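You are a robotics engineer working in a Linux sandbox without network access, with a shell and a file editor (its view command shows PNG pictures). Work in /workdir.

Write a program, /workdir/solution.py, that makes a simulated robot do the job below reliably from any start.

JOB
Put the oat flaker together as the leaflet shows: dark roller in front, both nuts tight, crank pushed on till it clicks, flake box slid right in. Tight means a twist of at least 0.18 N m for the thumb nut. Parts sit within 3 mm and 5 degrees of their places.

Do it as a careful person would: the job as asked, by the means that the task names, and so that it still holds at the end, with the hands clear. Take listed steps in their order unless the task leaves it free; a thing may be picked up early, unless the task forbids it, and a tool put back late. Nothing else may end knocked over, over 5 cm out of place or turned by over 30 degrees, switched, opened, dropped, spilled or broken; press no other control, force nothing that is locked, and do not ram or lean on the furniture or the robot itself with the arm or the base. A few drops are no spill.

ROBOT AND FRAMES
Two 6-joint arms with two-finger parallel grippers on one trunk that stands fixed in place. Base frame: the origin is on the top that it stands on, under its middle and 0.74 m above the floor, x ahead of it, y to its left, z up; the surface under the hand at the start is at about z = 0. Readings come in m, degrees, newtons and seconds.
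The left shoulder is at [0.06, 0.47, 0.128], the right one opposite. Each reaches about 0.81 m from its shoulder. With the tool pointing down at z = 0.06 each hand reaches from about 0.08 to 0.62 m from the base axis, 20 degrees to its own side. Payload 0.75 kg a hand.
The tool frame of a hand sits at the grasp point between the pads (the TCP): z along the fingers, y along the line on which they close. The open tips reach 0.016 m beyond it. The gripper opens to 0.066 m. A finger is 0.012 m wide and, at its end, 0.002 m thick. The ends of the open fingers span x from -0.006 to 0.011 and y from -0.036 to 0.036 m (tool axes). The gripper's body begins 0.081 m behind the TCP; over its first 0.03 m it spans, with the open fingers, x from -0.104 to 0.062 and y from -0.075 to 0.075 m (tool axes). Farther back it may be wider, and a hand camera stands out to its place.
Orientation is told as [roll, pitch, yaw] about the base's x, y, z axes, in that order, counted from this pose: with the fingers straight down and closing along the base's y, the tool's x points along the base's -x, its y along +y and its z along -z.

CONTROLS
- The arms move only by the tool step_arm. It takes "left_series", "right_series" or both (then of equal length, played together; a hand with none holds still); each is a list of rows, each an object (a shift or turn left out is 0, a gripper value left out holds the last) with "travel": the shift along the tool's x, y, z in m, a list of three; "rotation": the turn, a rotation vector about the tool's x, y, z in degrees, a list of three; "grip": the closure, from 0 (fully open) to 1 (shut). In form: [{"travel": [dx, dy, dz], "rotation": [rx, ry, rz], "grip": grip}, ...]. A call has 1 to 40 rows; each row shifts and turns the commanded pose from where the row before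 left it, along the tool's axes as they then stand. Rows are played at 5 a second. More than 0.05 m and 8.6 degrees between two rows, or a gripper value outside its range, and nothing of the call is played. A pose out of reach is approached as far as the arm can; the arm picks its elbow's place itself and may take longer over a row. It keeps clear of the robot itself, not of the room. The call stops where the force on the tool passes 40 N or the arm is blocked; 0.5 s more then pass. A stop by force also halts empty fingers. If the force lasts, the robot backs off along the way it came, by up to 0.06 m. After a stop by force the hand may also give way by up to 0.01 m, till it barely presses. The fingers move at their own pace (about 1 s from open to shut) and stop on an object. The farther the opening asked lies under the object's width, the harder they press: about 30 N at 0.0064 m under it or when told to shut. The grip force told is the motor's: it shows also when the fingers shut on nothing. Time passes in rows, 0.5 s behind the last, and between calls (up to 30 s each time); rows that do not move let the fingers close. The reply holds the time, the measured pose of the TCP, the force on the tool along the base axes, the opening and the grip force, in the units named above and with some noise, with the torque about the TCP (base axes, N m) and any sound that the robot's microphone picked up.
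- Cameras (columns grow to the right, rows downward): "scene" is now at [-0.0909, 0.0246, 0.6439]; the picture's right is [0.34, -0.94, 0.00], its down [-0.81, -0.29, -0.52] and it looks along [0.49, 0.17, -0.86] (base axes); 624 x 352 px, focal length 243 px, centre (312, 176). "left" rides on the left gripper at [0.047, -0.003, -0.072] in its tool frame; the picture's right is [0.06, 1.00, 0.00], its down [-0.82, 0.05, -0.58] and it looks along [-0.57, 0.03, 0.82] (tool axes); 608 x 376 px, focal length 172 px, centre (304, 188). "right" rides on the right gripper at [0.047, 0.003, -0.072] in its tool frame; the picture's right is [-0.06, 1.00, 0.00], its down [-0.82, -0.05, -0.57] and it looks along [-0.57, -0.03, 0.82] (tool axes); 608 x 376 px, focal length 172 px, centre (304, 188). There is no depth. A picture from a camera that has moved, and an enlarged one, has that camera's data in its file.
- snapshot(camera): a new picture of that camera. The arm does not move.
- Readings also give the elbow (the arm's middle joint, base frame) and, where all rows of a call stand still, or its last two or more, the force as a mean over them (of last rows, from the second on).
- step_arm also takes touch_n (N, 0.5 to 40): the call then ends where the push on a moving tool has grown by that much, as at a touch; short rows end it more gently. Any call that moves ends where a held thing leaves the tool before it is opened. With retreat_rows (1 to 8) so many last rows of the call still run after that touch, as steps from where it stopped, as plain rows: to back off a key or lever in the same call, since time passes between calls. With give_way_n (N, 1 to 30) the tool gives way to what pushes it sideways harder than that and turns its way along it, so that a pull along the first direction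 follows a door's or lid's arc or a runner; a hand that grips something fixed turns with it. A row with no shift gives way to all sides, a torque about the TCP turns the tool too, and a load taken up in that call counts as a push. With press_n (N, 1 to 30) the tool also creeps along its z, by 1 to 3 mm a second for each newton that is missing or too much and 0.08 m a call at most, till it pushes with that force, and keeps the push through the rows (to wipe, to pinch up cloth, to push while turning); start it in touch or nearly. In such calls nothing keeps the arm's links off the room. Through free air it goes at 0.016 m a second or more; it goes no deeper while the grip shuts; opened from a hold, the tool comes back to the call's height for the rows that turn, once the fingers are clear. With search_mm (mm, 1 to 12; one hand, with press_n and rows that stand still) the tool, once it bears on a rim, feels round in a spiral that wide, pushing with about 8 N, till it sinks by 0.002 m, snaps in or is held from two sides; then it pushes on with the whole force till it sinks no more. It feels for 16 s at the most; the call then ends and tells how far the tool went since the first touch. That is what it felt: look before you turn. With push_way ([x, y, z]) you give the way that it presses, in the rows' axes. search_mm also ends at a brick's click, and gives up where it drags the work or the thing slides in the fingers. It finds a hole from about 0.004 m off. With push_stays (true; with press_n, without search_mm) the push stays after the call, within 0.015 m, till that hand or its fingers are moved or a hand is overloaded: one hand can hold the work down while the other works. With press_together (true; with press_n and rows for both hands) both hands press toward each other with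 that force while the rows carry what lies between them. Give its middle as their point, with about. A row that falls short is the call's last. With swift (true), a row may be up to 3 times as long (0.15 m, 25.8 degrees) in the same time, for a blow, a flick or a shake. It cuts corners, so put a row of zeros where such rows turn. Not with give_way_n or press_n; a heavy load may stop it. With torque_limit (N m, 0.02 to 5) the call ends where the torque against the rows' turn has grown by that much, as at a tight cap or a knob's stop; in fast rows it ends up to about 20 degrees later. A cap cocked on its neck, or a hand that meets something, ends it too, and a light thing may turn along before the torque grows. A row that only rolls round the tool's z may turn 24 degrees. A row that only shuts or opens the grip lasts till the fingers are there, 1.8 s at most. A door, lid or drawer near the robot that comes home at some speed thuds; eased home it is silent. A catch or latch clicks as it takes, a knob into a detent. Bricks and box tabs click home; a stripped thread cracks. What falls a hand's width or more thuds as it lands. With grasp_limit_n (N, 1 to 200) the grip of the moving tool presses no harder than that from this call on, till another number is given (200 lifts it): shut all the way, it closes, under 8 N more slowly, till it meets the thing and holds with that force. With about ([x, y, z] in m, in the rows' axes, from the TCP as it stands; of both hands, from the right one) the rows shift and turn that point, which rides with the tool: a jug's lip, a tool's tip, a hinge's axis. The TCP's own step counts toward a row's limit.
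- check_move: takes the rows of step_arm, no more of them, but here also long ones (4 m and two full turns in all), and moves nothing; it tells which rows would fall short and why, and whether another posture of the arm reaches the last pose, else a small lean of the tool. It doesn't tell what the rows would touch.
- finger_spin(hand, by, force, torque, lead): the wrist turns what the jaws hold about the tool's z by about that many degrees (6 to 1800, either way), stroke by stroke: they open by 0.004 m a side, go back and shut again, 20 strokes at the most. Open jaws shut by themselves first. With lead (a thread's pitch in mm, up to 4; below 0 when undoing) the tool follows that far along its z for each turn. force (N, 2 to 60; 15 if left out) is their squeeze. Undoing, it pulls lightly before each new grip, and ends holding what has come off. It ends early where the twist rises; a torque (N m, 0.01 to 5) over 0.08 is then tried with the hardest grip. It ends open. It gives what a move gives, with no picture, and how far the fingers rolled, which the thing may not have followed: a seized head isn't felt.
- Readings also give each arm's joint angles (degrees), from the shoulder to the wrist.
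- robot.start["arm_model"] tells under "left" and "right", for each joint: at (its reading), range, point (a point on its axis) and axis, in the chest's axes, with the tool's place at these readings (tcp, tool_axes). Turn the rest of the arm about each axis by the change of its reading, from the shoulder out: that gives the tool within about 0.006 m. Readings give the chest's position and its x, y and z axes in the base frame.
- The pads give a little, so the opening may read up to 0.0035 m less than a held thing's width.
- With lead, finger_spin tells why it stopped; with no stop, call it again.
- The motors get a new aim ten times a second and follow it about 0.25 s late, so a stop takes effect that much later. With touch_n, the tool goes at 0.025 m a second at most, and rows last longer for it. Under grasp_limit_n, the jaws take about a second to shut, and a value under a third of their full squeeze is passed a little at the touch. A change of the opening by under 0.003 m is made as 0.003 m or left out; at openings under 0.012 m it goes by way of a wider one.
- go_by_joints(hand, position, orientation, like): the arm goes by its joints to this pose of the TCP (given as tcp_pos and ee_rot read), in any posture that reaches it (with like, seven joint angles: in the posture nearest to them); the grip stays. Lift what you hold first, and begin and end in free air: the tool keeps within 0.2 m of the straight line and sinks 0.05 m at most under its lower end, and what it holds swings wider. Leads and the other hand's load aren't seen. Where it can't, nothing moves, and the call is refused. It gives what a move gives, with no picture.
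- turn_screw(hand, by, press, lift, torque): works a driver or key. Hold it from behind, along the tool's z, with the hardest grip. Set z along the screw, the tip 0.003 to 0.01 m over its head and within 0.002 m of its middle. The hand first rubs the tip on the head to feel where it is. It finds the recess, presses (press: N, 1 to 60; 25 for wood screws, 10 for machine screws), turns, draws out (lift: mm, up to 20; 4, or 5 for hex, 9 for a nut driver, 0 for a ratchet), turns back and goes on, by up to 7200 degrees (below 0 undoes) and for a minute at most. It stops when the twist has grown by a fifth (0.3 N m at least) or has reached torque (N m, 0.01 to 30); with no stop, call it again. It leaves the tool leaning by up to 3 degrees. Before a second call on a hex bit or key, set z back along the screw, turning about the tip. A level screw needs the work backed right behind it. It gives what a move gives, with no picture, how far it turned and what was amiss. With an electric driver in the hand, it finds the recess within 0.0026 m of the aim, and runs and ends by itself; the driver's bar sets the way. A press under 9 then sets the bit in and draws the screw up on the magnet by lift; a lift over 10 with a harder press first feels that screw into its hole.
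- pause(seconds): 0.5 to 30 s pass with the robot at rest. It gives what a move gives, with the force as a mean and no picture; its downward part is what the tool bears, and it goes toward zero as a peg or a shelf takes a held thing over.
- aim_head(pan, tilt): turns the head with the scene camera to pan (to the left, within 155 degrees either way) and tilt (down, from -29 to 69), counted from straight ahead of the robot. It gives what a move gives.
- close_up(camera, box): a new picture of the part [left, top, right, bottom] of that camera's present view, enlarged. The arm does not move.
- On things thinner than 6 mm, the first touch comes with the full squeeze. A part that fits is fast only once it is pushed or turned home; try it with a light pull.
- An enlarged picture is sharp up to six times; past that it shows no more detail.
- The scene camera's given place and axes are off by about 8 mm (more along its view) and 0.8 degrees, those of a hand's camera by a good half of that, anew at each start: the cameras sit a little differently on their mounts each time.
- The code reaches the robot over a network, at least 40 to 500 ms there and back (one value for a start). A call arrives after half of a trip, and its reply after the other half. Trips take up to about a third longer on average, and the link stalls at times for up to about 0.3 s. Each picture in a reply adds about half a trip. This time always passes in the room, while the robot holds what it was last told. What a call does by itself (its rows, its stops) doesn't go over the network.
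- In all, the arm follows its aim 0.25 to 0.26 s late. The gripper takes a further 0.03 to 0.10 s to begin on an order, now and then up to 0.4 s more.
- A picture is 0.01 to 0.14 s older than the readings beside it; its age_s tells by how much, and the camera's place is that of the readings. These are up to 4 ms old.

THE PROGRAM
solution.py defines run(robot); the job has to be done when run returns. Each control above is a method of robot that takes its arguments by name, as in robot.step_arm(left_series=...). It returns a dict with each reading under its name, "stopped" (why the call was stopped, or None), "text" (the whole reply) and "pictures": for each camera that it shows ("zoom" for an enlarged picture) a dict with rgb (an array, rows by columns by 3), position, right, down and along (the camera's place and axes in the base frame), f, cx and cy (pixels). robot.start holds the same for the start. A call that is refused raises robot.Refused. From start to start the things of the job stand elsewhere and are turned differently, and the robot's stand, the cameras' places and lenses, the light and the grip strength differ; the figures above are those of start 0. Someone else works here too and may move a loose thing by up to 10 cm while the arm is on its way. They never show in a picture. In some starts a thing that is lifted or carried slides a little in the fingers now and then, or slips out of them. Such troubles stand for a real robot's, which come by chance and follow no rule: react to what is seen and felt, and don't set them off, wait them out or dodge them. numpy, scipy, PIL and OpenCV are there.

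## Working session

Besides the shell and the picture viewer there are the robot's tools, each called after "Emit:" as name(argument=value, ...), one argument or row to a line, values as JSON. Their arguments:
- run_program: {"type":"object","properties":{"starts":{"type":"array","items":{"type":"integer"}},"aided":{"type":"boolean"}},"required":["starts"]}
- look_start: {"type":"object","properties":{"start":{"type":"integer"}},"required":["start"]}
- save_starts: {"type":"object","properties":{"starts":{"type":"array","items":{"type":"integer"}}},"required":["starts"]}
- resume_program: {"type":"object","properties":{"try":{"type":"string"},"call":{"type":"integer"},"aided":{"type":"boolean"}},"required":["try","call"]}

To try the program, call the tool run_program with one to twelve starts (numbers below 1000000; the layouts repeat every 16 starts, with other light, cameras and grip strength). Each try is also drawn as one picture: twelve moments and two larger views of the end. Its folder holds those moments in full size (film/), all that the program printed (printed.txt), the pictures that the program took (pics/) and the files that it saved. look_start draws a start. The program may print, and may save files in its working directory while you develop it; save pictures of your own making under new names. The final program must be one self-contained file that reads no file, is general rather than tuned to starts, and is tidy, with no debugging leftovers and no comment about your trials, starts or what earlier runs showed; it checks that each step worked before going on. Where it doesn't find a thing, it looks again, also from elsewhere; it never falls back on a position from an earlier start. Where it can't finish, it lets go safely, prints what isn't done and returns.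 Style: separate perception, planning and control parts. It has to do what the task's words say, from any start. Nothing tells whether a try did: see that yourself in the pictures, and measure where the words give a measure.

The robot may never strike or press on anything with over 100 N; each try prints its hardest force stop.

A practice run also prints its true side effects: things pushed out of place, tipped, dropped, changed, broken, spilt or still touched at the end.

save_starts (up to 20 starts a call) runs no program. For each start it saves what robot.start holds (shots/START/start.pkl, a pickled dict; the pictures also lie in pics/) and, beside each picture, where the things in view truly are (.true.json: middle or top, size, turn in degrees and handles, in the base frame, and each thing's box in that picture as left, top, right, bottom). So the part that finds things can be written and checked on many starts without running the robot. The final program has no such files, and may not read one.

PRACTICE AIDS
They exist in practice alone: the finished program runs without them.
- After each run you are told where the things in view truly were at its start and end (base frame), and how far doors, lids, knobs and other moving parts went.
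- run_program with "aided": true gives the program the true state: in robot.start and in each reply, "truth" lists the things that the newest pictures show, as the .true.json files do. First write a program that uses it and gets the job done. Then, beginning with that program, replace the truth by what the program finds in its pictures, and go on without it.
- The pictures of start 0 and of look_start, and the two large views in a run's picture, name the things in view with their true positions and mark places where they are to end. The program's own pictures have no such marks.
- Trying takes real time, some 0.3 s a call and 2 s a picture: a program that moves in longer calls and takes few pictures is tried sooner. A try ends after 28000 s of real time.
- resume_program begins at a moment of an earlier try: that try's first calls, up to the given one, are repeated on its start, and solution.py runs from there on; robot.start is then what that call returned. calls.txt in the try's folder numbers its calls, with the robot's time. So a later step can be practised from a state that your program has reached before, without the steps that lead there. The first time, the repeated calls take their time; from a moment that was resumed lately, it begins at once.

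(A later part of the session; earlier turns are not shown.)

```bash
cd /workdir && cat src/80_bench.py
```

```text
# ======================================================================================
# Control: keeping track of what is where
# ======================================================================================

class Watch:
    """The cameras, and what they have told of the things and of the arms. A viewer is an arm, or None for the head."""

    def __init__(self, robot):
        self.robot = robot
        self.arms = [Arm(robot, side) for side in HANDS]
        self.things = make_things()
        self.body = self.things["body"]
        self.head_fix, self.wide, self.trying = np.eye(4), None, None

    def obstacles(self, *without):
        held = [arm.held for arm in self.arms]
        feet = [apply(arm.gauge.foot, arm.linkage.shoulder) - arm.linkage.shoulder for arm in self.arms]
        things = [thing for thing in self.things.values() if thing not in without and thing not in held]
        return [(STAND, pose(np.mean(feet, axis=0)))] + [(t.shape, t.pose) for t in things if t.pose is not None]

    def screens(self, viewer, *without):
        """Everything that may hide something else from the viewer."""
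        screens = [(shape, T, 5 * MM if shape is STAND else 0.5 * MM) for shape, T in self.obstacles(*without)]
        for arm in self.arms:
            screens.append((make_hand(round(arm.opening), arm is not viewer), arm.tool(), 1.5 * MM))
            if arm.held and arm.held not in without:
                screens.append((arm.held.shape, arm.tool() @ arm.hold, 2 * MM))
        return screens

    def picture(self, viewer, box=None):
        if viewer is not None:
            return viewer.picture(box)
        if box is None:
            picture = self.wide = Picture(self.robot.snapshot(camera="scene")["pictures"]["scene"])
        else:
            picture = Picture(self.robot.close_up(camera="scene", box=box)["pictures"]["zoom"], tint=self.wide.tint)
        picture.camera = self.head_fix @ picture.camera
        return picture

    def closer(self, viewer, wide, point, radius):
        """An enlarged picture of a ball round the point in the viewer's wide picture."""
        size = np.array([wide.width, wide.height])
        half = size * np.clip(radius / wide.pixel_size(point) / wide.height, 1 / 12, 1 / 2)
        middle = np.clip(wide.project(point), half, size - half)
        return self.picture(viewer, [int(edge) for edge in np.r_[middle - half, middle + half]])

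    # ---------------------------------------------------------------- finding things

    def find_body(self):
        """Find the body, and correct the head camera's pose by it."""
        self.head_fix, self.body.pose = np.eye(4), None
        wide, screens = self.picture(None), self.screens(None)
        seed = broadest_patch(wide, "wood", 0.07, 0.12, screens)
        picture = self.closer(None, wide, seed, 0.19)
        doubt = spread(25, 4) * [1, 1, 0.5, 0.25, 0.25, 1]
        fit = fit_standing(picture, BODY, seed, pose(seed * [1, 1, 0]), doubt, screens)
        if fit.support < 0.75:
            raise Trouble("the body is not to be seen")
        picture = self.closer(None, wide, apply(fit.pose, BODY.middle), 0.13)
        fit = fit_shape([picture], BODY, fit.pose, spread(5, 1), screens, (3, 2, 1.5, 1, 1))
        self.head_fix = levelling(wide.camera, fit.pose)
        self.body.pose, self.body.seated = self.head_fix @ fit.pose, True
        say("body", where(self.body.pose), "%.2f" % fit.support)  # dev

    def find_leaflet(self, wide):
        leaflet, screens = self.things["leaflet"], self.screens(None)
        seed = broadest_patch(wide, "white", leaflet.mark[2], 0.25, screens)
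        fit = fit_standing(wide, LEAFLET, seed, pose(seed - leaflet.mark), spread(20, 5) * FLAT, screens)
        say("leaflet", where(fit.pose), "%.2f" % fit.support)  # dev
        if fit.support > 0.4:
            leaflet.pose = fit.pose

    def rests(self, thing, place):
        """The ways in which the thing may lie at the place; a roller lies higher on its rest than on the table."""
        board = self.things["roller rest"].pose
        if not thing.rolls:
            return thing.rests + (thing.falls if thing.clues else [])
        above = board is None or REST.distance(apply(inv(board), [place * [1, 1, 0]]))[0] < 0
        return thing.rests[:1] if above else thing.rests[1:]

    def search(self, thing, viewer, wide):
        """Look for a loose thing in the viewer's wide picture; gives whether it was found."""
        screens, results = self.screens(viewer, thing), [(0, 0, None)]
        for seed in seeds(wide, thing, screens):
            picture = self.closer(viewer, wide, seed, 0.75 * thing.reach())
            for rest in self.rests(thing, seed):
                results.append(recognise(picture, thing, rest, seed, screens))
                if results[-1][0] > CONVINCING + 0.3 and not thing.clues:
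                    break
            if max(result[0] for result in results) > CONVINCING + 0.1:
                break
        score, _, T = max(results, key=lambda result: (result[0] > CONVINCING, result[1]))
        say("search", thing.name, " ".join("%.2f/%.0f" % r[:2] for r in results[1:]), None if T is None else where(T) + " up %.1f %.1f" % (T[2, 1], T[2, 2]))  # dev
        thing.pose = T if score > CONVINCING else None
        return thing.pose is not None

    def loose(self):
        """The things that should be lying on the table."""
        held = [arm.held for arm in self.arms]
        return [thing for thing in self.things.values() if not (thing.seated or thing.fixture or thing in held)]

    def refresh(self):
        """Look with the head for whatever is no longer where it was."""
        wide, gone = self.picture(None), []
        for thing in self.loose():
            if thing.pose is not None and not still_there(wide, thing, self.screens(None, thing)):
                say("gone", thing.name)  # dev
                gone.append((thing, thing.pose))
                thing.pose = None
        for thing, before in gone:
            if not self.search(thing, None, wide):
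                thing.pose = before

    # ---------------------------------------------------------------- measuring

    def sight(self, arm):
        """Take a picture with the hand's camera and set the arm's gauge by the body and the hopper on it."""
        picture, hopper = arm.picture(), self.things["hopper"]
        for anchor, play in [(self.body, spread(0.05, 0.02))] + [(hopper, spread(0.5, 0.2))] * hopper.seated:
            shape, T, screens = anchor.shape, anchor.pose, self.screens(arm, anchor)
            doubt = arm.gauge.doubt(arm.q, T[:3, 3])
            fit = track(picture, shape, T, doubt, screens)
            if fit.support < 0.8 and fit.count > 100 and np.trace(doubt[3:, 3:]) > DEG ** 2:
                fit = catch(picture, shape, T, screens)
            good = fit.support > 0.75 and fit.count > 40
            say("  sight", anchor.name, fmt(carry(T[:3, 3], arm.tool()[:3, 3]) @ gap(fit.pose, T)), "%.2f %d" % (fit.support, fit.count), "" if good else "BAD", level=1)  # dev
            if good:
                arm.gauge.learn(arm.q, T[:3, 3], gap(fit.pose, T), fit.covariance() + np.diag(play ** 2))
                picture.camera = arm.tool() @ arm.mount
            keep(picture, [(shape, T)], screens, again=True)  # dev
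        return picture

    def oversee(self, arm):
        """Set the arm's gauge by where the head camera sees the thing that it holds."""
        shape, T, screens = arm.held.shape, arm.tool() @ arm.hold, self.screens(None, arm.held)
        picture = self.closer(None, self.wide, apply(T, shape.middle), shape.radius)
        fit = track(picture, shape, T, arm.gauge.doubt(arm.q, T[:3, 3]), screens)
        say("  oversee", fmt(gap(T, fit.pose)), "%.2f %d" % (fit.support, fit.count))  # dev
        keep(picture, [(shape, fit.pose), (BODY, self.body.pose)], screens + [(shape, fit.pose, 0)])  # dev
        if fit.support > 0.7 and fit.count > 100:
            arm.gauge.learn(arm.q, T[:3, 3], gap(T, fit.pose), fit.covariance())

    def fits(self, arm, picture, thing, guess, doubts):
        """Fits of a thing in the hand's picture, one for each covariance in doubts; a nut takes an enlarged picture."""
        screens = self.screens(arm, thing)
        fits = [track(picture, thing.shape, guess, doubt, screens) for doubt in doubts]
        if thing.shape is NUT:
            start = max(fits, key=lambda fit: fit.support).pose
            picture = self.closer(arm, picture, apply(start, NUT.middle), 1.4 * NUT.radius)
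            fits = [track_nut(picture, guess, doubt, screens, start) for doubt in doubts]
        keep(picture, [(thing.shape, max(fits, key=lambda fit: fit.support).pose)], screens, again=True)  # dev
        return fits

    def spot(self, arm, thing):
        """Set a lying thing's pose by the hand's picture of it."""
        picture, screens, place = arm.picture(), self.screens(arm, thing), thing.pose[:3, 3]
        play = np.diag((thing.play() + spread([0, 0, 2], 0) * thing.rolls) ** 2)
        fit, = self.fits(arm, picture, thing, thing.pose, [arm.gauge.doubt(arm.q, place) + play / 4])
        score = fit.support * colour_match(picture, thing.shape, fit.pose, screens)[0]
        say("  spot", thing.name, fmt(gap(thing.pose, fit.pose)), "%.2f %.2f %d" % (score, fit.support, fit.count), level=1)  # dev
        if fit.support < 0.75 and score < CONVINCING:
            thing.lose(place)
            raise Mishap(f"the {thing.name} is no longer where it was")
        before = arm.tool()
        arm.gauge.learn(arm.q, place, gap(fit.pose, thing.pose), fit.covariance() + play)
        thing.pose = arm.tool() @ inv(before) @ fit.pose

    def check_hold(self, arm, picture):
        """Set where the held thing sits in the fingers: close to where it was taken, unless it has plainly slid."""
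        thing, tool = arm.held, arm.tool()
        taken = tool @ arm.taken
        rate = carry(tool[:3, 3], taken[:3, 3]) @ turned(tool)
        doubts = [rate @ np.diag((size * [1, 0.4, 1, 0.6, 1, 0.6]) ** 2) @ rate.T for size in (spread(1, 1), spread(3, 3))]
        fit, slid = self.fits(arm, picture, thing, taken, doubts)
        say("  hold", thing.name, *["%s %.2f" % (fmt(np.linalg.solve(rate, gap(taken, f.pose))), f.support) for f in (fit, slid)], "%d w %.1f" % (fit.count, arm.opening), level=1)  # dev
        if slid.support > fit.support + 0.08:
            fit = slid
        if fit.support < 0.4:
            raise Trouble(f"the {thing.name} is not where it was in the fingers")
        arm.hold = inv(tool) @ fit.pose
        if np.any(np.abs(np.linalg.solve(rate, gap(taken, fit.pose))) > spread(1.5, 2)):
            arm.taken = arm.hold

    def best_fit(self, arm, thing, places, doubt):
        """The best fit for a part on the body near one of the places, and how well its colours agree."""
        picture, screens = self.sight(arm), self.screens(arm, thing)
        fits = [self.fits(arm, picture, thing, T, [np.diag(doubt ** 2)])[0] for T in places]
        rated = [(fit, colour_match(picture, thing.shape, fit.pose, screens)[0]) for fit in fits]
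        return max(rated, key=lambda pair: pair[0].support * pair[1])

    def examine(self, arm, thing, doubt, others=()):
        """The pose in which a part on the body is seen, near the one that it should have or one of the others."""
        fit, agreement = self.best_fit(arm, thing, [thing.pose, *others], doubt)
        say("examine", thing.name, fmt(gap(thing.pose, fit.pose)), "%.2f %d col %.2f" % (fit.support, fit.count, agreement))  # dev
        if fit.support < 0.45 or agreement < 0.2:
            thing.lose(thing.pose[:3, 3])
            raise Trouble(f"the {thing.name} is not where it was put")
        return fit.pose

    def nut_height(self, arm, thing):
        """How many mm a nut on its stud is above its seat."""
        doubt = np.diag((spread(0.3, 0.7) * [1, 1, 10, 1, 1, 1]) ** 2)
        fit, = self.fits(arm, self.sight(arm), thing, thing.pose, [doubt])
        error = gap(thing.pose, fit.pose)
        say("  nut", fmt(error), "%.2f %d" % (fit.support, fit.count), "h %.2f" % ((inv(self.body.pose) @ fit.pose)[2, 3] / MM - NUT_SEAT))  # dev
        if fit.support < 0.4 or norm(error[:2]) > 3 * MM:
            thing.lose(thing.pose[:3, 3])
            raise Trouble(f"the {thing.name} is not on its stud")
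        thing.pose = pose(error[2] * Z) @ thing.pose
        return (inv(self.body.pose) @ thing.pose)[2, 3] / MM - NUT_SEAT


# ======================================================================================
# Control: moving the arms and the things about
# ======================================================================================

BEARING = 12


class Bench(Watch):

    def router(self, arm, opening=0):
        others = [hand_at(other.tool(), other.opening) for other in self.arms if other is not arm]
        return Router(arm.gauge, max(arm.opening, opening), arm.load(), self.obstacles() + others)

    def planner(self, thing, fitting):
        return Planner(self.arms, thing, fitting, self.body.pose, self.obstacles(thing))

    def travel(self, arm, goal, opening=None):
        """Take the arm through the air to the posture goal."""
        postures, tightness = self.router(arm, opening or 0).way(arm.q, goal)
        say("   way", len(postures), "tight %.2f" % tightness) if tightness > 0.2 else None  # dev
        if arm.follow(postures[1:], 0.035 - 0.025 * tightness, opening):
            raise Trouble(f"the {arm.side} arm was stopped on its way")

    def park(self, arm):
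        if norm(arm.q - arm.parking) > 8 * DEG:
            self.travel(arm, arm.parking)

    def take_over(self, arm):
        """Make room for this arm, and let its gauge learn it from a few views of the body if it has not yet."""
        for other in self.arms:
            if other is not arm:
                self.park(other)
        if not arm.calibrated:
            for view in ((0, 35, 200), (-60, 10, 150), (60, 10, 150)):
                if self.face(arm, apply(self.body.pose, [0, 0, 0.11]), *view):
                    self.sight(arm)
            arm.calibrated = True

    def face(self, arm, point, yaw, lean, distance):
        """Point the hand at the point, leaning more where it has to; gives whether it could."""
        away, router = arm.linkage.shoulder - point, self.router(arm, FULL_OPENING)
        for more in range(0, 50, 5):
            frame = pose(point) @ spin(Z, np.arctan2(away[1], away[0]) / DEG) @ spin(Y, lean + more)
            q = arm.gauge.joints(frame @ spin(Z, yaw) @ spin(X, 180) @ shift(z=-distance))
            if q is not None and arm.linkage.slack(q) > 3 and router.room(q) > 0.035:
                self.travel(arm, q, FULL_OPENING)
                return True
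        return False

    def nearest_arm(self, point):
        return min(self.arms, key=lambda arm: norm(point - arm.linkage.shoulder))

    def look_round(self, point, distance):
        """Look for all that is missing with the hand that is nearest to the point."""
        arm = self.nearest_arm(point)
        self.take_over(arm)
        if self.face(arm, point, 0, 0, distance):
            wide = self.sight(arm)
            for thing in self.loose():
                if thing.pose is None:
                    self.search(thing, arm, wide)

    def locate(self, thing):
        """Find a thing with the head, or else with the hands, first near where it was last and behind the body."""
        for arm in self.arms:
            self.park(arm)
        self.search(thing, None, self.picture(None))
        hidden = [apply(self.body.pose, [0.17, y, 0]) for y in (0.07, -0.07)]
        grid = [np.array([x, y, 0]) for x in (0.14, 0.36, 0.55) for y in (0.14, -0.14, 0.38, -0.38)]
        for point in thing.clues + hidden + grid:
            if thing.pose is None:
                self.look_round(point, 230)
        if thing.pose is None:
            thing.lose(hidden[0])
            raise Mishap(f"the {thing.name} is nowhere to be seen")
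        if thing.clues and thing.shape in (NUT, KEEPER):
            rough, thing.pose = thing.pose, None
            self.look_round(apply(rough, thing.shape.middle), 75)
            thing.pose = rough if thing.pose is None else thing.pose

    def reclaim(self, thing, places):
        """Look for a part that was lost by the body at these places on it; gives whether it is there."""
        point = apply(places[0], thing.shape.middle)
        if thing.pose is not None or not thing.clues or norm((thing.clues[0] - point)[:2]) > 0.16:
            return False
        arm = self.nearest_arm(point)
        self.take_over(arm)
        if self.face(arm, point, 0, 10, 110):
            fit, agreement = self.best_fit(arm, thing, places, spread(4, 3))
            say("reclaim", thing.name, fmt(gap(places[0], fit.pose)), "%.2f %d col %.2f" % (fit.support, fit.count, agreement))  # dev
            if fit.support > 0.65 and agreement > 0.3:
                thing.pose = fit.pose
        return thing.pose is not None

    def pick(self, thing, plan, way_out):
        """Take the thing as planned and lift it; from the body, draw it off along way_out."""
        arm, grasp, aloft = plan.arm, plan.grasp, thing.aloft()
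        thing.pose, higher = thing.pose @ plan.twin, 0 * Z

        def target():
            return pose(higher) @ thing.pose @ plan.tilt @ grasp.tool

        look = functools.partial(self.sight, arm) if aloft else functools.partial(self.spot, arm, thing)
        self.trying = (thing, arm, target())
        self.travel(arm, arm.posture(backed(target(), 55)), grasp.wide)
        look()
        arm.glide(backed(target(), 55), backed(target(), 30))
        look()
        if aloft:
            thing.pose = self.examine(arm, thing, spread(2, 3))
        tolerance = spread([1.2, 1.2, 1.8], [2, 2, 1.2])
        for patience in (1, 1.3, 1.8, 2.5):
            arm.glide(backed(target(), 30), target())
            look()
            error = arm.error(target(), apply(target(), np.array([PAD_X, 0, 10]) * MM))
            say("  at grasp", fmt(error), level=1)  # dev
            if arm.wrench[2] > BEARING:
                higher += 2 * MM * Z
            elif np.all(np.abs(error) < tolerance * patience):
                break
        else:
            raise Trouble(f"the fingers do not get round the {thing.name}")
        planned = inv(grasp.tool)
        hold = inv(arm.tool()) @ target() @ planned
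        arm.grip(0)
        say("  closed %.1f of %.1f" % (arm.opening, grasp.width))  # dev
        if not -5 < arm.opening - grasp.width < 3:
            arm.grip(grasp.wide)
            raise Trouble(f"the fingers missed the {thing.name}")
        arm.held = thing
        arm.hold = arm.taken = nudge(planned, gap(planned, hold) * [1, 0, 1, 0, 1, 0])
        arm.withdraw(45, way_out if aloft else Z)
        self.check_hold(arm, arm.picture())

    def put_down(self, arm, spot, opening):
        """Set the held thing down at the pose spot."""
        thing = arm.held
        self.trying = (thing, arm, spot @ inv(arm.hold))
        self.travel(arm, arm.posture(pose(0.035 * Z) @ spot @ inv(arm.hold)))
        with contextlib.suppress(Trouble):
            self.check_hold(arm, self.sight(arm))
        arm.glide(*(pose(height * Z) @ spot @ inv(arm.hold) for height in (0.035, -0.003)), free=False)
        say("  put down", fmt(gap(spot, arm.tool() @ arm.hold)), arm.wrench)  # dev
        thing.pose = nudge(spot, gap(spot, arm.tool() @ arm.hold) * [1, 1, 0, 0, 0, 1])
        arm.release(opening)
        arm.withdraw(55)

    def fetch(self, thing, fitting):
        """Get the thing into the hand that is to put it in."""
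        self.refresh()
        for _ in range(5):
            if thing.pose is None:
                self.locate(thing)
            plan = self.planner(thing, fitting).plan()
            say("PLAN", thing.name, plan.arm.side, "%.1f" % plan.cost, "direct" if plan.spot is None else where(plan.spot), "lean %.0f tilt %.0f" % (np.arccos(-plan.grasp.tool[2, 2]) / DEG, norm(rotvec(plan.tilt)) / DEG))  # dev
            self.take_over(plan.arm)
            self.pick(thing, plan, self.body.pose[:3, :3] @ fitting.way)
            if plan.spot is None:
                return plan
            self.put_down(plan.arm, plan.spot, plan.grasp.wide)
            if plan.tips:
                thing.lose(apply(plan.spot, thing.shape.middle))
            else:
                self.spot(plan.arm, thing)
        raise Trouble(f"the {thing.name} cannot be brought into the right hand")
```

```bash
cd /workdir && cat src/90_job.py
```

```text
# ======================================================================================
# Control: the steps of the leaflet
# ======================================================================================

ATTEMPTS, NUT_OPEN, WRIST_FRICTION = 8, 32, 0.05
SEATED = {DARK_ROLLER: spread([4, 4, 7], 5), PALE_ROLLER: spread([4, 4, 7], 5), KEEPER: spread([4.5, 2.2, 7], 4),
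          HOPPER: spread(3, 2)}
IN_CHANNEL = spread([4, 1.5, 0.3], [0.3, 0.3, 1])


class Job(Bench):

    def __init__(self, robot):
        super().__init__(robot)
        self.setbacks = (Trouble, robot.Refused, np.linalg.LinAlgError)
        self.gazes = itertools.cycle([dict(pan=0, tilt=58), dict(pan=15, tilt=62), dict(pan=-15, tilt=54)])

    def begin(self):
        """Take the arms out of the head's view and find all that it can see."""
        for arm in self.arms:
            arm.follow([arm.parking])
        self.robot.aim_head(**next(self.gazes))
        self.find_body()
        wide = self.picture(None)
        self.find_leaflet(wide)
        dark, pale = rollers = self.things["dark roller"], self.things["pale roller"]
        for thing in rollers:
            self.search(thing, None, wide)
        if dark.pose is not None and pale.pose is not None:
            middle = (dark.pose + pale.pose)[:3, 3] / 2
            self.things["roller rest"].pose = pose(middle * [1, 1, 0]) @ spin(Z, heading(pale.pose))
        for thing in self.loose():
            if thing not in rollers:
                self.search(thing, None, wide)

    def measure(self, arm, goal):
        """The twist from the pose goal to the pose that the held thing is seen to have."""
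        self.check_hold(arm, self.sight(arm))
        if arm.held.shape is HOPPER:
            self.oversee(arm)
        return gap(goal, arm.tool() @ arm.hold)

    def enter(self, plan, fitting, depth, enough):
        """Line the held part up with its seat and start it in by depth mm, or at least by enough.

        The aim leads by what earlier attempts have missed by; where one was on the mark, the next probes beside it."""
        arm, entry, runway = plan.arm, fitting.entry, fitting.runway

        def off(mm):
            return fitting.off(self.body.pose, plan.seat, entry + mm)

        def tool(mm, aside=0 * Z):
            return pose(aside) @ off(mm) @ inv(arm.hold)

        way = self.body.pose[:3, :3] @ fitting.way
        self.trying = (arm.held, arm, fitting.tools(self.body.pose, plan.seat, plan.grasp)[0])
        self.travel(arm, arm.posture(tool(runway + 2)))
        self.measure(arm, off(runway + 2))
        probes, lead = probing(way, 12), 0 * Z
        for _ in range(12):
            aside = probes[0] + lead
            for _ in range(3):
                arm.glide(tool(runway, aside), tool(5, aside))
                error = self.measure(arm, pose(aside) @ off(5))
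                say("  hover", fmt(error))  # dev
                if norm(np.cross(error[:3], way)) < fitting.play * MM and norm(error[3:]) < 1.5 * DEG:
                    break
            arm.way_out = way
            if arm.held.shape is CRANK:
                arm.press(-way, 6)
            elif arm.held.shape is BOX:
                arm.straight(tool(-depth, aside), 0.008, free=False, touch_n=15)
            else:
                arm.glide(tool(14, aside), tool(-depth, aside), free=False)
            error = self.measure(arm, off(0))[:3]
            say("  peck", 12 - len(probes), np.round(error / MM, 1), "aside", np.round(aside / MM, 1), arm.wrench)  # dev
            if error @ way < -enough * MM:
                return
            miss = error - way * (error @ way) - probes[0]
            lead = np.clip(lead - 0.6 * miss, -3 * MM, 3 * MM)
            if norm(miss) < 1.3 * fitting.play * MM:
                probes.pop(0)
        raise Trouble(f"the {arm.held.name} does not go in")

    def sits(self, thing, seats):
        body = inv(self.body.pose)
        return any(np.all(np.abs(gap(seat, body @ thing.pose)) < SEATED[thing.shape]) for seat in seats)

    def lower_in(self, thing, fitting):
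        """Set a roller, a keeper or the hopper in its place."""
        body, square = self.body.pose, [seat for cost, seat in fitting.seats if cost == 0]
        if self.reclaim(thing, [fitting.off(body, seat, mm) for seat in square for mm in (0, fitting.entry / 2)]):
            rolled = [seat @ spin(Y, rotvec(inv(body @ seat) @ thing.pose)[1] / DEG * thing.rolls) for seat in square]
            thing.seated = self.sits(thing, rolled)
        if thing.seated:
            return
        plan = self.fetch(thing, fitting)
        arm = plan.arm

        def off(mm):
            return fitting.off(body, plan.seat, mm)

        self.enter(plan, fitting, *((9, 3.6) if thing.shape is HOPPER else (22, 9)))
        for _ in range(3):
            arm.glide(off(fitting.release + 14) @ inv(arm.hold), off(fitting.release - 2) @ inv(arm.hold), free=False)
            error = self.measure(arm, off(fitting.release))
            say("  down", fmt(error), arm.wrench)  # dev
            if np.all(np.abs(error[:3]) < np.array([2, 1.3, 4]) * MM):
                break
        arm.release(plan.grasp.loose)
        thing.pose = off(0)
        arm.withdraw(max(35, fitting.entry - fitting.release + 10))
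        thing.pose = self.examine(arm, thing, spread(2, 2))
        if not self.sits(thing, [plan.seat]):
            raise Trouble(f"the {thing.name} does not sit right")
        thing.pose, thing.seated = off(0), True

    def set_on_stud(self, thing, fitting):
        plan = self.fetch(thing, fitting)
        arm = plan.arm
        self.enter(plan, fitting, 6, 0.7)
        arm.send([arm.pushing(arm.aim, arm.tool()[:3, 3], -1.5 * Z)] * 3)
        say("  pressed on", fmt(gap(fitting.off(self.body.pose, plan.seat, 6), arm.tool() @ arm.hold)), arm.wrench)  # dev
        arm.rest_at(arm.tool())
        arm.release(NUT_OPEN)
        thing.pose, thing.seated = fitting.off(self.body.pose, plan.seat, fitting.release), True
        dump(self, "s%d" % (20 + (thing.name[0] == "s")))  # dev
        return plan

    def return_to_nut(self, thing, fitting):
        plan = self.planner(thing, fitting).at_seat()
        thing.pose = fitting.off(self.body.pose, plan.seat, (inv(self.body.pose) @ thing.pose)[2, 3] / MM - NUT_SEAT)
        self.trying = (thing, plan.arm, thing.pose @ plan.grasp.tool)
        self.take_over(plan.arm)
        self.travel(plan.arm, plan.arm.posture(backed(thing.pose @ plan.grasp.tool, 30)), NUT_OPEN)
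        return plan

    def screw_on(self, thing, fitting):
        places = [fitting.off(self.body.pose, fitting.seats[0][1], mm) for mm in (fitting.release, 0)]
        if self.reclaim(thing, places):
            thing.seated = norm(gap(places[0], thing.pose)[:2]) < 2.5 * MM
        plan = self.return_to_nut(thing, fitting) if thing.seated else self.set_on_stud(thing, fitting)
        arm, grasp, half = plan.arm, plan.grasp, fitting.stroke(plan.grasp)
        self.tighten(arm, thing, grasp, half, self.run_down(arm, thing, grasp, half))
        arm.withdraw(45)

    def over_nut(self, arm, tool, angle):
        """The aim that keeps the fingers round the nut, with the tool turned by angle from the pose tool."""
        turn_now = rotvec(inv(tool) @ arm.tool())[2] / DEG
        error = arm.error(tool @ spin(Z, turn_now), apply(tool, np.array([PAD_X, 0, 10]) * MM))
        goal = arm.near(tool @ spin(Z, angle))
        if norm(error[:2]) > 5 * MM or not -5 * MM < error[2] < 3.5 * MM:
            say("  regain", fmt(error))  # dev
            arm.grip(NUT_OPEN + 2)
            arm.glide(backed(tool, 25), backed(tool, 2))
            arm.rest_at(tool)
            return goal
        lead = np.clip(arm.aim - arm.q + 0.15 * (goal - arm.q), -PLAY - 0.2 * DEG, PLAY + 0.2 * DEG)
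        return np.r_[(arm.q + lead)[:5], goal[5]]

    def stroke(self, arm, start, opening, degrees):
        """Open the fingers, go to the aim start, shut them to the opening and turn."""
        rolls = np.linspace(arm.aim[5], start[5], 2 + int(abs(arm.aim[5] - start[5]) / (23.5 * DEG)))
        back = [arm.aim] + [np.r_[start[:5], roll] for roll in rolls] + [start]
        on = [arm.rolled(start, part * degrees) for part in (0, 0.5, 1, 1, 1)]
        if arm.send(back + on, [NUT_OPEN] + [None] * (len(back) - 1) + [opening]):
            arm.grip(NUT_OPEN + 2)
        say("   stroke", "%.2f" % arm.twist(), "w %.1f" % arm.opening, fmt(gap(self._t @ spin(Z, self._s), arm.tool())))  # dev

    def run_down(self, arm, thing, grasp, half):
        """Turn a nut in light strokes till it drags; gives the twist with which a free stroke ends."""
        heights, twists, widths = [], [], []
        for count in range(int(15 * 180 / half)):
            if count % (12 if not heights or heights[-1] > 1.8 else 4) == 0:
                arm.grip(NUT_OPEN)
                heights.append(self.nut_height(arm, thing))
                if heights[-1] < 0.5 or 1.5 > heights[-1] > min(heights[:-1], default=np.inf) - 0.1:
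                    break
            tool = thing.pose @ grasp.tool
            self._t, self._s = tool, half  # dev
            self.stroke(arm, self.over_nut(arm, tool, -half), 21, 2 * half)
            twists.append(arm.twist())
            widths.append(arm.opening)
            if heights[-1] < 1.5 and (twists[-1] > np.median(twists) + 0.09 or arm.opening > np.median(widths) + 0.6):
                break
        else:
            raise Trouble(f"the {thing.name} does not run down")
        return np.median(twists) if len(twists) > 5 else 0.1

    def tighten(self, arm, thing, grasp, half, idle):
        """Turn a nut with the hardest grip till it resists enough.

        The twist that is read holds the wrist's friction, and the push of leaning pads, which grows along a stroke."""
        tool, firm = thing.pose @ grasp.tool, 0
        for _ in range(20):
            self._t, self._s = tool, -half  # dev
            self.stroke(arm, self.over_nut(arm, tool, -half), 0, 0)
            peak = 0
            for _ in range(int(2 * half / 3.5)):
                arm.send([arm.rolled(arm.aim, 3.5)] * 3)
                part = rotvec(inv(tool) @ arm.tool())[2] / DEG / half
                peak = max(peak, arm.twist() - WRIST_FRICTION - max(0, idle - WRIST_FRICTION) * (part + abs(part) / 2))
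                say("   firm %.2f w %.1f part %.2f peak %.2f" % (arm.twist(), arm.opening, part, peak))  # dev
                if peak > 0.3:
                    break
            arm.send([arm.aim] * 3, [NUT_OPEN])
            say("   opened %.2f" % arm.twist())  # dev
            peak -= max(0, arm.twist() - 2 * WRIST_FRICTION)
            firm += 3 if peak > 0.27 else peak > 0.2
            if firm >= 3 and self.nut_height(arm, thing) < 1.2:
                return
        raise Trouble(f"the {thing.name} does not get tight")

    def put_crank_on(self, thing):
        """Hang the crank on its shaft, let it swing down, and push it home."""
        fitting, body = crank_fitting(), self.body.pose
        hanging = [body @ crank_hanging(mm) for mm in (2, 8, 14)]
        self.reclaim(thing, hanging)
        if not thing.seated:
            plan = self.fetch(thing, fitting)
            for arm in self.arms:
                arm.clicked = False
            self.enter(plan, fitting, 19, 15)
            plan.arm.release(plan.grasp.loose)
            self.robot.pause(seconds=1.5)
            plan.arm.grip(plan.grasp.wide)
            thing.pose, thing.seated = hanging[0], True
            plan.arm.withdraw(45, body[:3, :3] @ [0, -0.17, 0.98])
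            dump(self, "s45")  # dev
        if not any(arm.clicked for arm in self.arms):
            self.snap_on(thing, crank_pushing(), hanging)

    def snap_on(self, thing, fitting, hanging):
        """Push the crank with shut fingertips, harder and harder, till it clicks. Askew, it would only jam."""
        plan = self.planner(thing, fitting).at_seat()
        arm, way = plan.arm, self.body.pose[:3, 1]

        def tool(mm):
            return fitting.off(self.body.pose, plan.seat, mm) @ plan.grasp.tool

        self.trying = (thing, arm, tool(fitting.release))
        self.take_over(arm)
        self.travel(arm, arm.posture(tool(35)), 0)
        seen = self.examine(arm, thing, spread([1, 3, 1], [4, 6, 4]), hanging[1:])
        if norm(apply(seen, HUB_BACK) - apply(hanging[0], HUB_BACK)) > 7.5 * MM:
            thing.pose, thing.seated = seen, False
            raise Mishap("the crank hangs askew on its shaft")
        hub = apply(self.body.pose @ plan.seat, HUB_BACK)
        for _ in range(3):
            arm.glide(tool(28), tool(12))
            self.sight(arm)
            error = arm.error(tool(12), hub)
            say("  at hub", fmt(error))  # dev
            if norm(np.cross(error[:3], way)) < 1.5 * MM:
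                break
        arm.glide(tool(20), tool(-1), free=False)
        for force in range(3, 31, 3):
            aim = arm.pushing(arm.near(tool(-1)), hub, force * way)
            stop = arm.send(between(arm.linkage, [arm.aim, aim], 0.004, DEG) + [aim] * 2)
            error = arm.error(tool(0), hub)
            say("  push", force, fmt(error), arm.wrench)  # dev
            if stop or arm.clicked or norm(np.cross(error[:3], way)) > 9 * MM:
                break
        arm.send(between(arm.linkage, [arm.aim, arm.near(tool(0))], 0.006, DEG))
        arm.straight(tool(35))
        if not arm.clicked:
            raise Trouble("the crank has not clicked")

    def start_box(self, thing):
        """Put the box's nose into its channel, set it down, and move it on hand over hand."""
        fitting = choose_box_fitting(self.arms, thing, self.body.pose, self.obstacles(thing))
        say("box fitting", CHANNEL - fitting.release, fitting.side)  # dev
        plan = self.fetch(thing, fitting)
        arm, body = plan.arm, self.body.pose
        self.enter(plan, fitting, 20, 8)
        held, down = (place(body, plan.seat, fitting.release) for place in (fitting.off, fitting.lying))
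        arm.straight(held @ inv(arm.hold), 0.01, free=False)
        error = self.measure(arm, held)
        say("  in", fmt(error), arm.wrench)  # dev
        if norm(error[:3]) > 8 * MM:
            raise Trouble("the flake box sticks in its channel")
        arm.glide(held @ inv(arm.hold), pose(-MM * Z) @ down @ inv(arm.hold), free=False)
        arm.release(FULL_OPENING)
        thing.pose, thing.seated = down, True
        for start, end in fitting.strokes(body, plan.seat, plan.grasp):
            self.sight(arm)
            arm.straight(start, 0.008)
            before = arm.tool()
            arm.grip(0)
            say("  regrip %.1f" % arm.opening, fmt(gap(start, arm.tool())), arm.wrench)  # dev
            arm.straight(end, 0.008, free=False, touch_n=20)
            say("  stroke", fmt(gap(end, arm.tool())), arm.wrench)  # dev
            arm.release(FULL_OPENING)
            short = (gap(inv(body) @ thing.pose, BOX_SEAT)[0] - gap(before, arm.tool())[:3] @ body[:3, 0]) / MM
            thing.pose = fitting.lying(body, plan.seat, short)
        arm.withdraw(45)
        thing.pose = self.examine(arm, thing, IN_CHANNEL)

    def push_box(self, thing):
        """Push the box on with the fingertips; gives by how many mm it is felt and seen to be still out."""
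        body = self.body.pose
        fitting, plan = choose_box_push(self.arms, thing, body, self.obstacles(thing))
        arm, way = plan.arm, body[:3, 0]

        def tool(mm):
            return fitting.off(body, plan.seat, mm) @ plan.grasp.tool

        self.trying = (thing, arm, tool(0))
        self.take_over(arm)
        say("PUSH", arm.side, "%.1f %.0f mm" % (plan.cost, fitting.entry))  # dev
        ready = tool(fitting.entry + 9)
        self.travel(arm, arm.posture(fitting.approach(ready)), plan.grasp.loose)
        self.sight(arm)
        arm.glide(fitting.approach(ready), ready)
        self.sight(arm)
        if not arm.straight(tool(-2), 0.008, free=False, touch_n=20) and np.allclose(plan.seat, BOX_SEAT):
            say("  pushed", fmt(arm.error(tool(0), tool(0)[:3, 3])), arm.wrench)  # dev
            arm.send([arm.pushing(arm.near(tool(-2)), tool(0)[:3, 3], 4 * way)] * 4)
        say("  pushed home", fmt(arm.error(tool(0), tool(0)[:3, 3])), arm.wrench)  # dev
        short = max(gap(arm.tool(), tool(0))[:3] @ way / MM, 0)
        thing.pose = fitting.off(body, plan.seat, short)
        arm.follow(arm.line(arm.tool(), tool(short + 9)) + [arm.near(fitting.approach(tool(short + 9)))], 0.012)
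        thing.pose = self.examine(arm, thing, IN_CHANNEL)
        return [gap(inv(body) @ T, BOX_SEAT)[0] / MM for T in (fitting.off(body, plan.seat, short), thing.pose)]

    def slide_box_in(self, thing):
        if self.reclaim(thing, [self.body.pose @ shift(-mm) @ BOX_SEAT for mm in range(130, -1, -13)]):
            thing.seated = True
        if not thing.seated:
            self.start_box(thing)
        before = np.inf
        for _ in range(9):
            felt, seen = self.push_box(thing)
            if felt < 5 and (seen < 1 or seen < 8 and before - felt < 1):
                return
            before = felt
        raise Trouble("the flake box does not slide right in")

    def recover(self, arm):
        """Get the hand empty and clear of things."""
        if arm.held:
            arm.withdraw(45, arm.way_out)
            arm.way_out = Z
            self.put_down(arm, self.planner(arm.held, None).refuge(arm), min(arm.opening + 16, FULL_OPENING))
        if arm.opening > arm.asked + 1.5:
            arm.release(min(arm.opening + 8, FULL_OPENING))
        if self.router(arm).room(arm.q) < 0.02:
            arm.withdraw(50)

    def clear_hands(self):
        for arm, _ in itertools.product(self.arms, range(3)):
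            with contextlib.suppress(*self.setbacks):
                self.recover(arm)

    def insist(self, step):
        """Do a step, and begin it anew where it goes wrong."""
        for left in range(ATTEMPTS - 1, -1, -1):
            try:
                self.trying = None
                if any(arm.held for arm in self.arms):
                    raise Mishap("a hand cannot set down what it holds")
                return step()
            except self.setbacks as trouble:
                say("TROUBLE", repr(trouble))  # dev
                if self.trying and not isinstance(trouble, Mishap):
                    self.trying[0].failures.append(self.trying[1:])
                self.clear_hands()
                if not left:
                    raise

    def free_walls(self):
        keepers = [thing for thing in self.things.values() if thing.seated and thing.shape is KEEPER]
        taken = [(inv(self.body.pose) @ thing.pose)[1, 3] for thing in keepers]
        return [y for y in (WALL_Y, -WALL_Y) if all(y * other < 0 for other in taken)]

    def steps(self):
        """What is to be done, in the leaflet's order, by name."""
        things = self.things
        return {
            "finding the parts": self.begin,
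            "dark roller": lambda: self.lower_in(things["dark roller"], roller_fitting(-SLOT_X, 8, (0,))),
            "pale roller": lambda: self.lower_in(things["pale roller"], roller_fitting(SLOT_X, 19, (0, 180))),
            "first keeper": lambda: self.lower_in(things["first keeper"], keeper_fitting(self.free_walls())),
            "second keeper": lambda: self.lower_in(things["second keeper"], keeper_fitting(self.free_walls())),
            "hopper": lambda: self.lower_in(things["hopper"], hopper_fitting()),
            "first nut": lambda: self.screw_on(things["first nut"], NutFitting(-STUD_X)),
            "second nut": lambda: self.screw_on(things["second nut"], NutFitting(STUD_X)),
            "crank": lambda: self.put_crank_on(things["crank"]),
            "flake box": lambda: self.slide_box_in(things["flake box"]),
        }

    def stand_back(self):
        for arm in self.arms:
            with contextlib.suppress(*self.setbacks):
                if not arm.held:
                    self.park(arm)


def run(robot):
    job = Job(robot)
    steps = job.steps()
    try:
        for name, step in list(steps.items()):
            job.insist(step)
            del steps[name]
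        print("The oat flaker is put together.")
    except job.setbacks as trouble:
        print(f"Stopped because {trouble}. Not done: {', '.join(steps)}.")
    job.stand_back()
```

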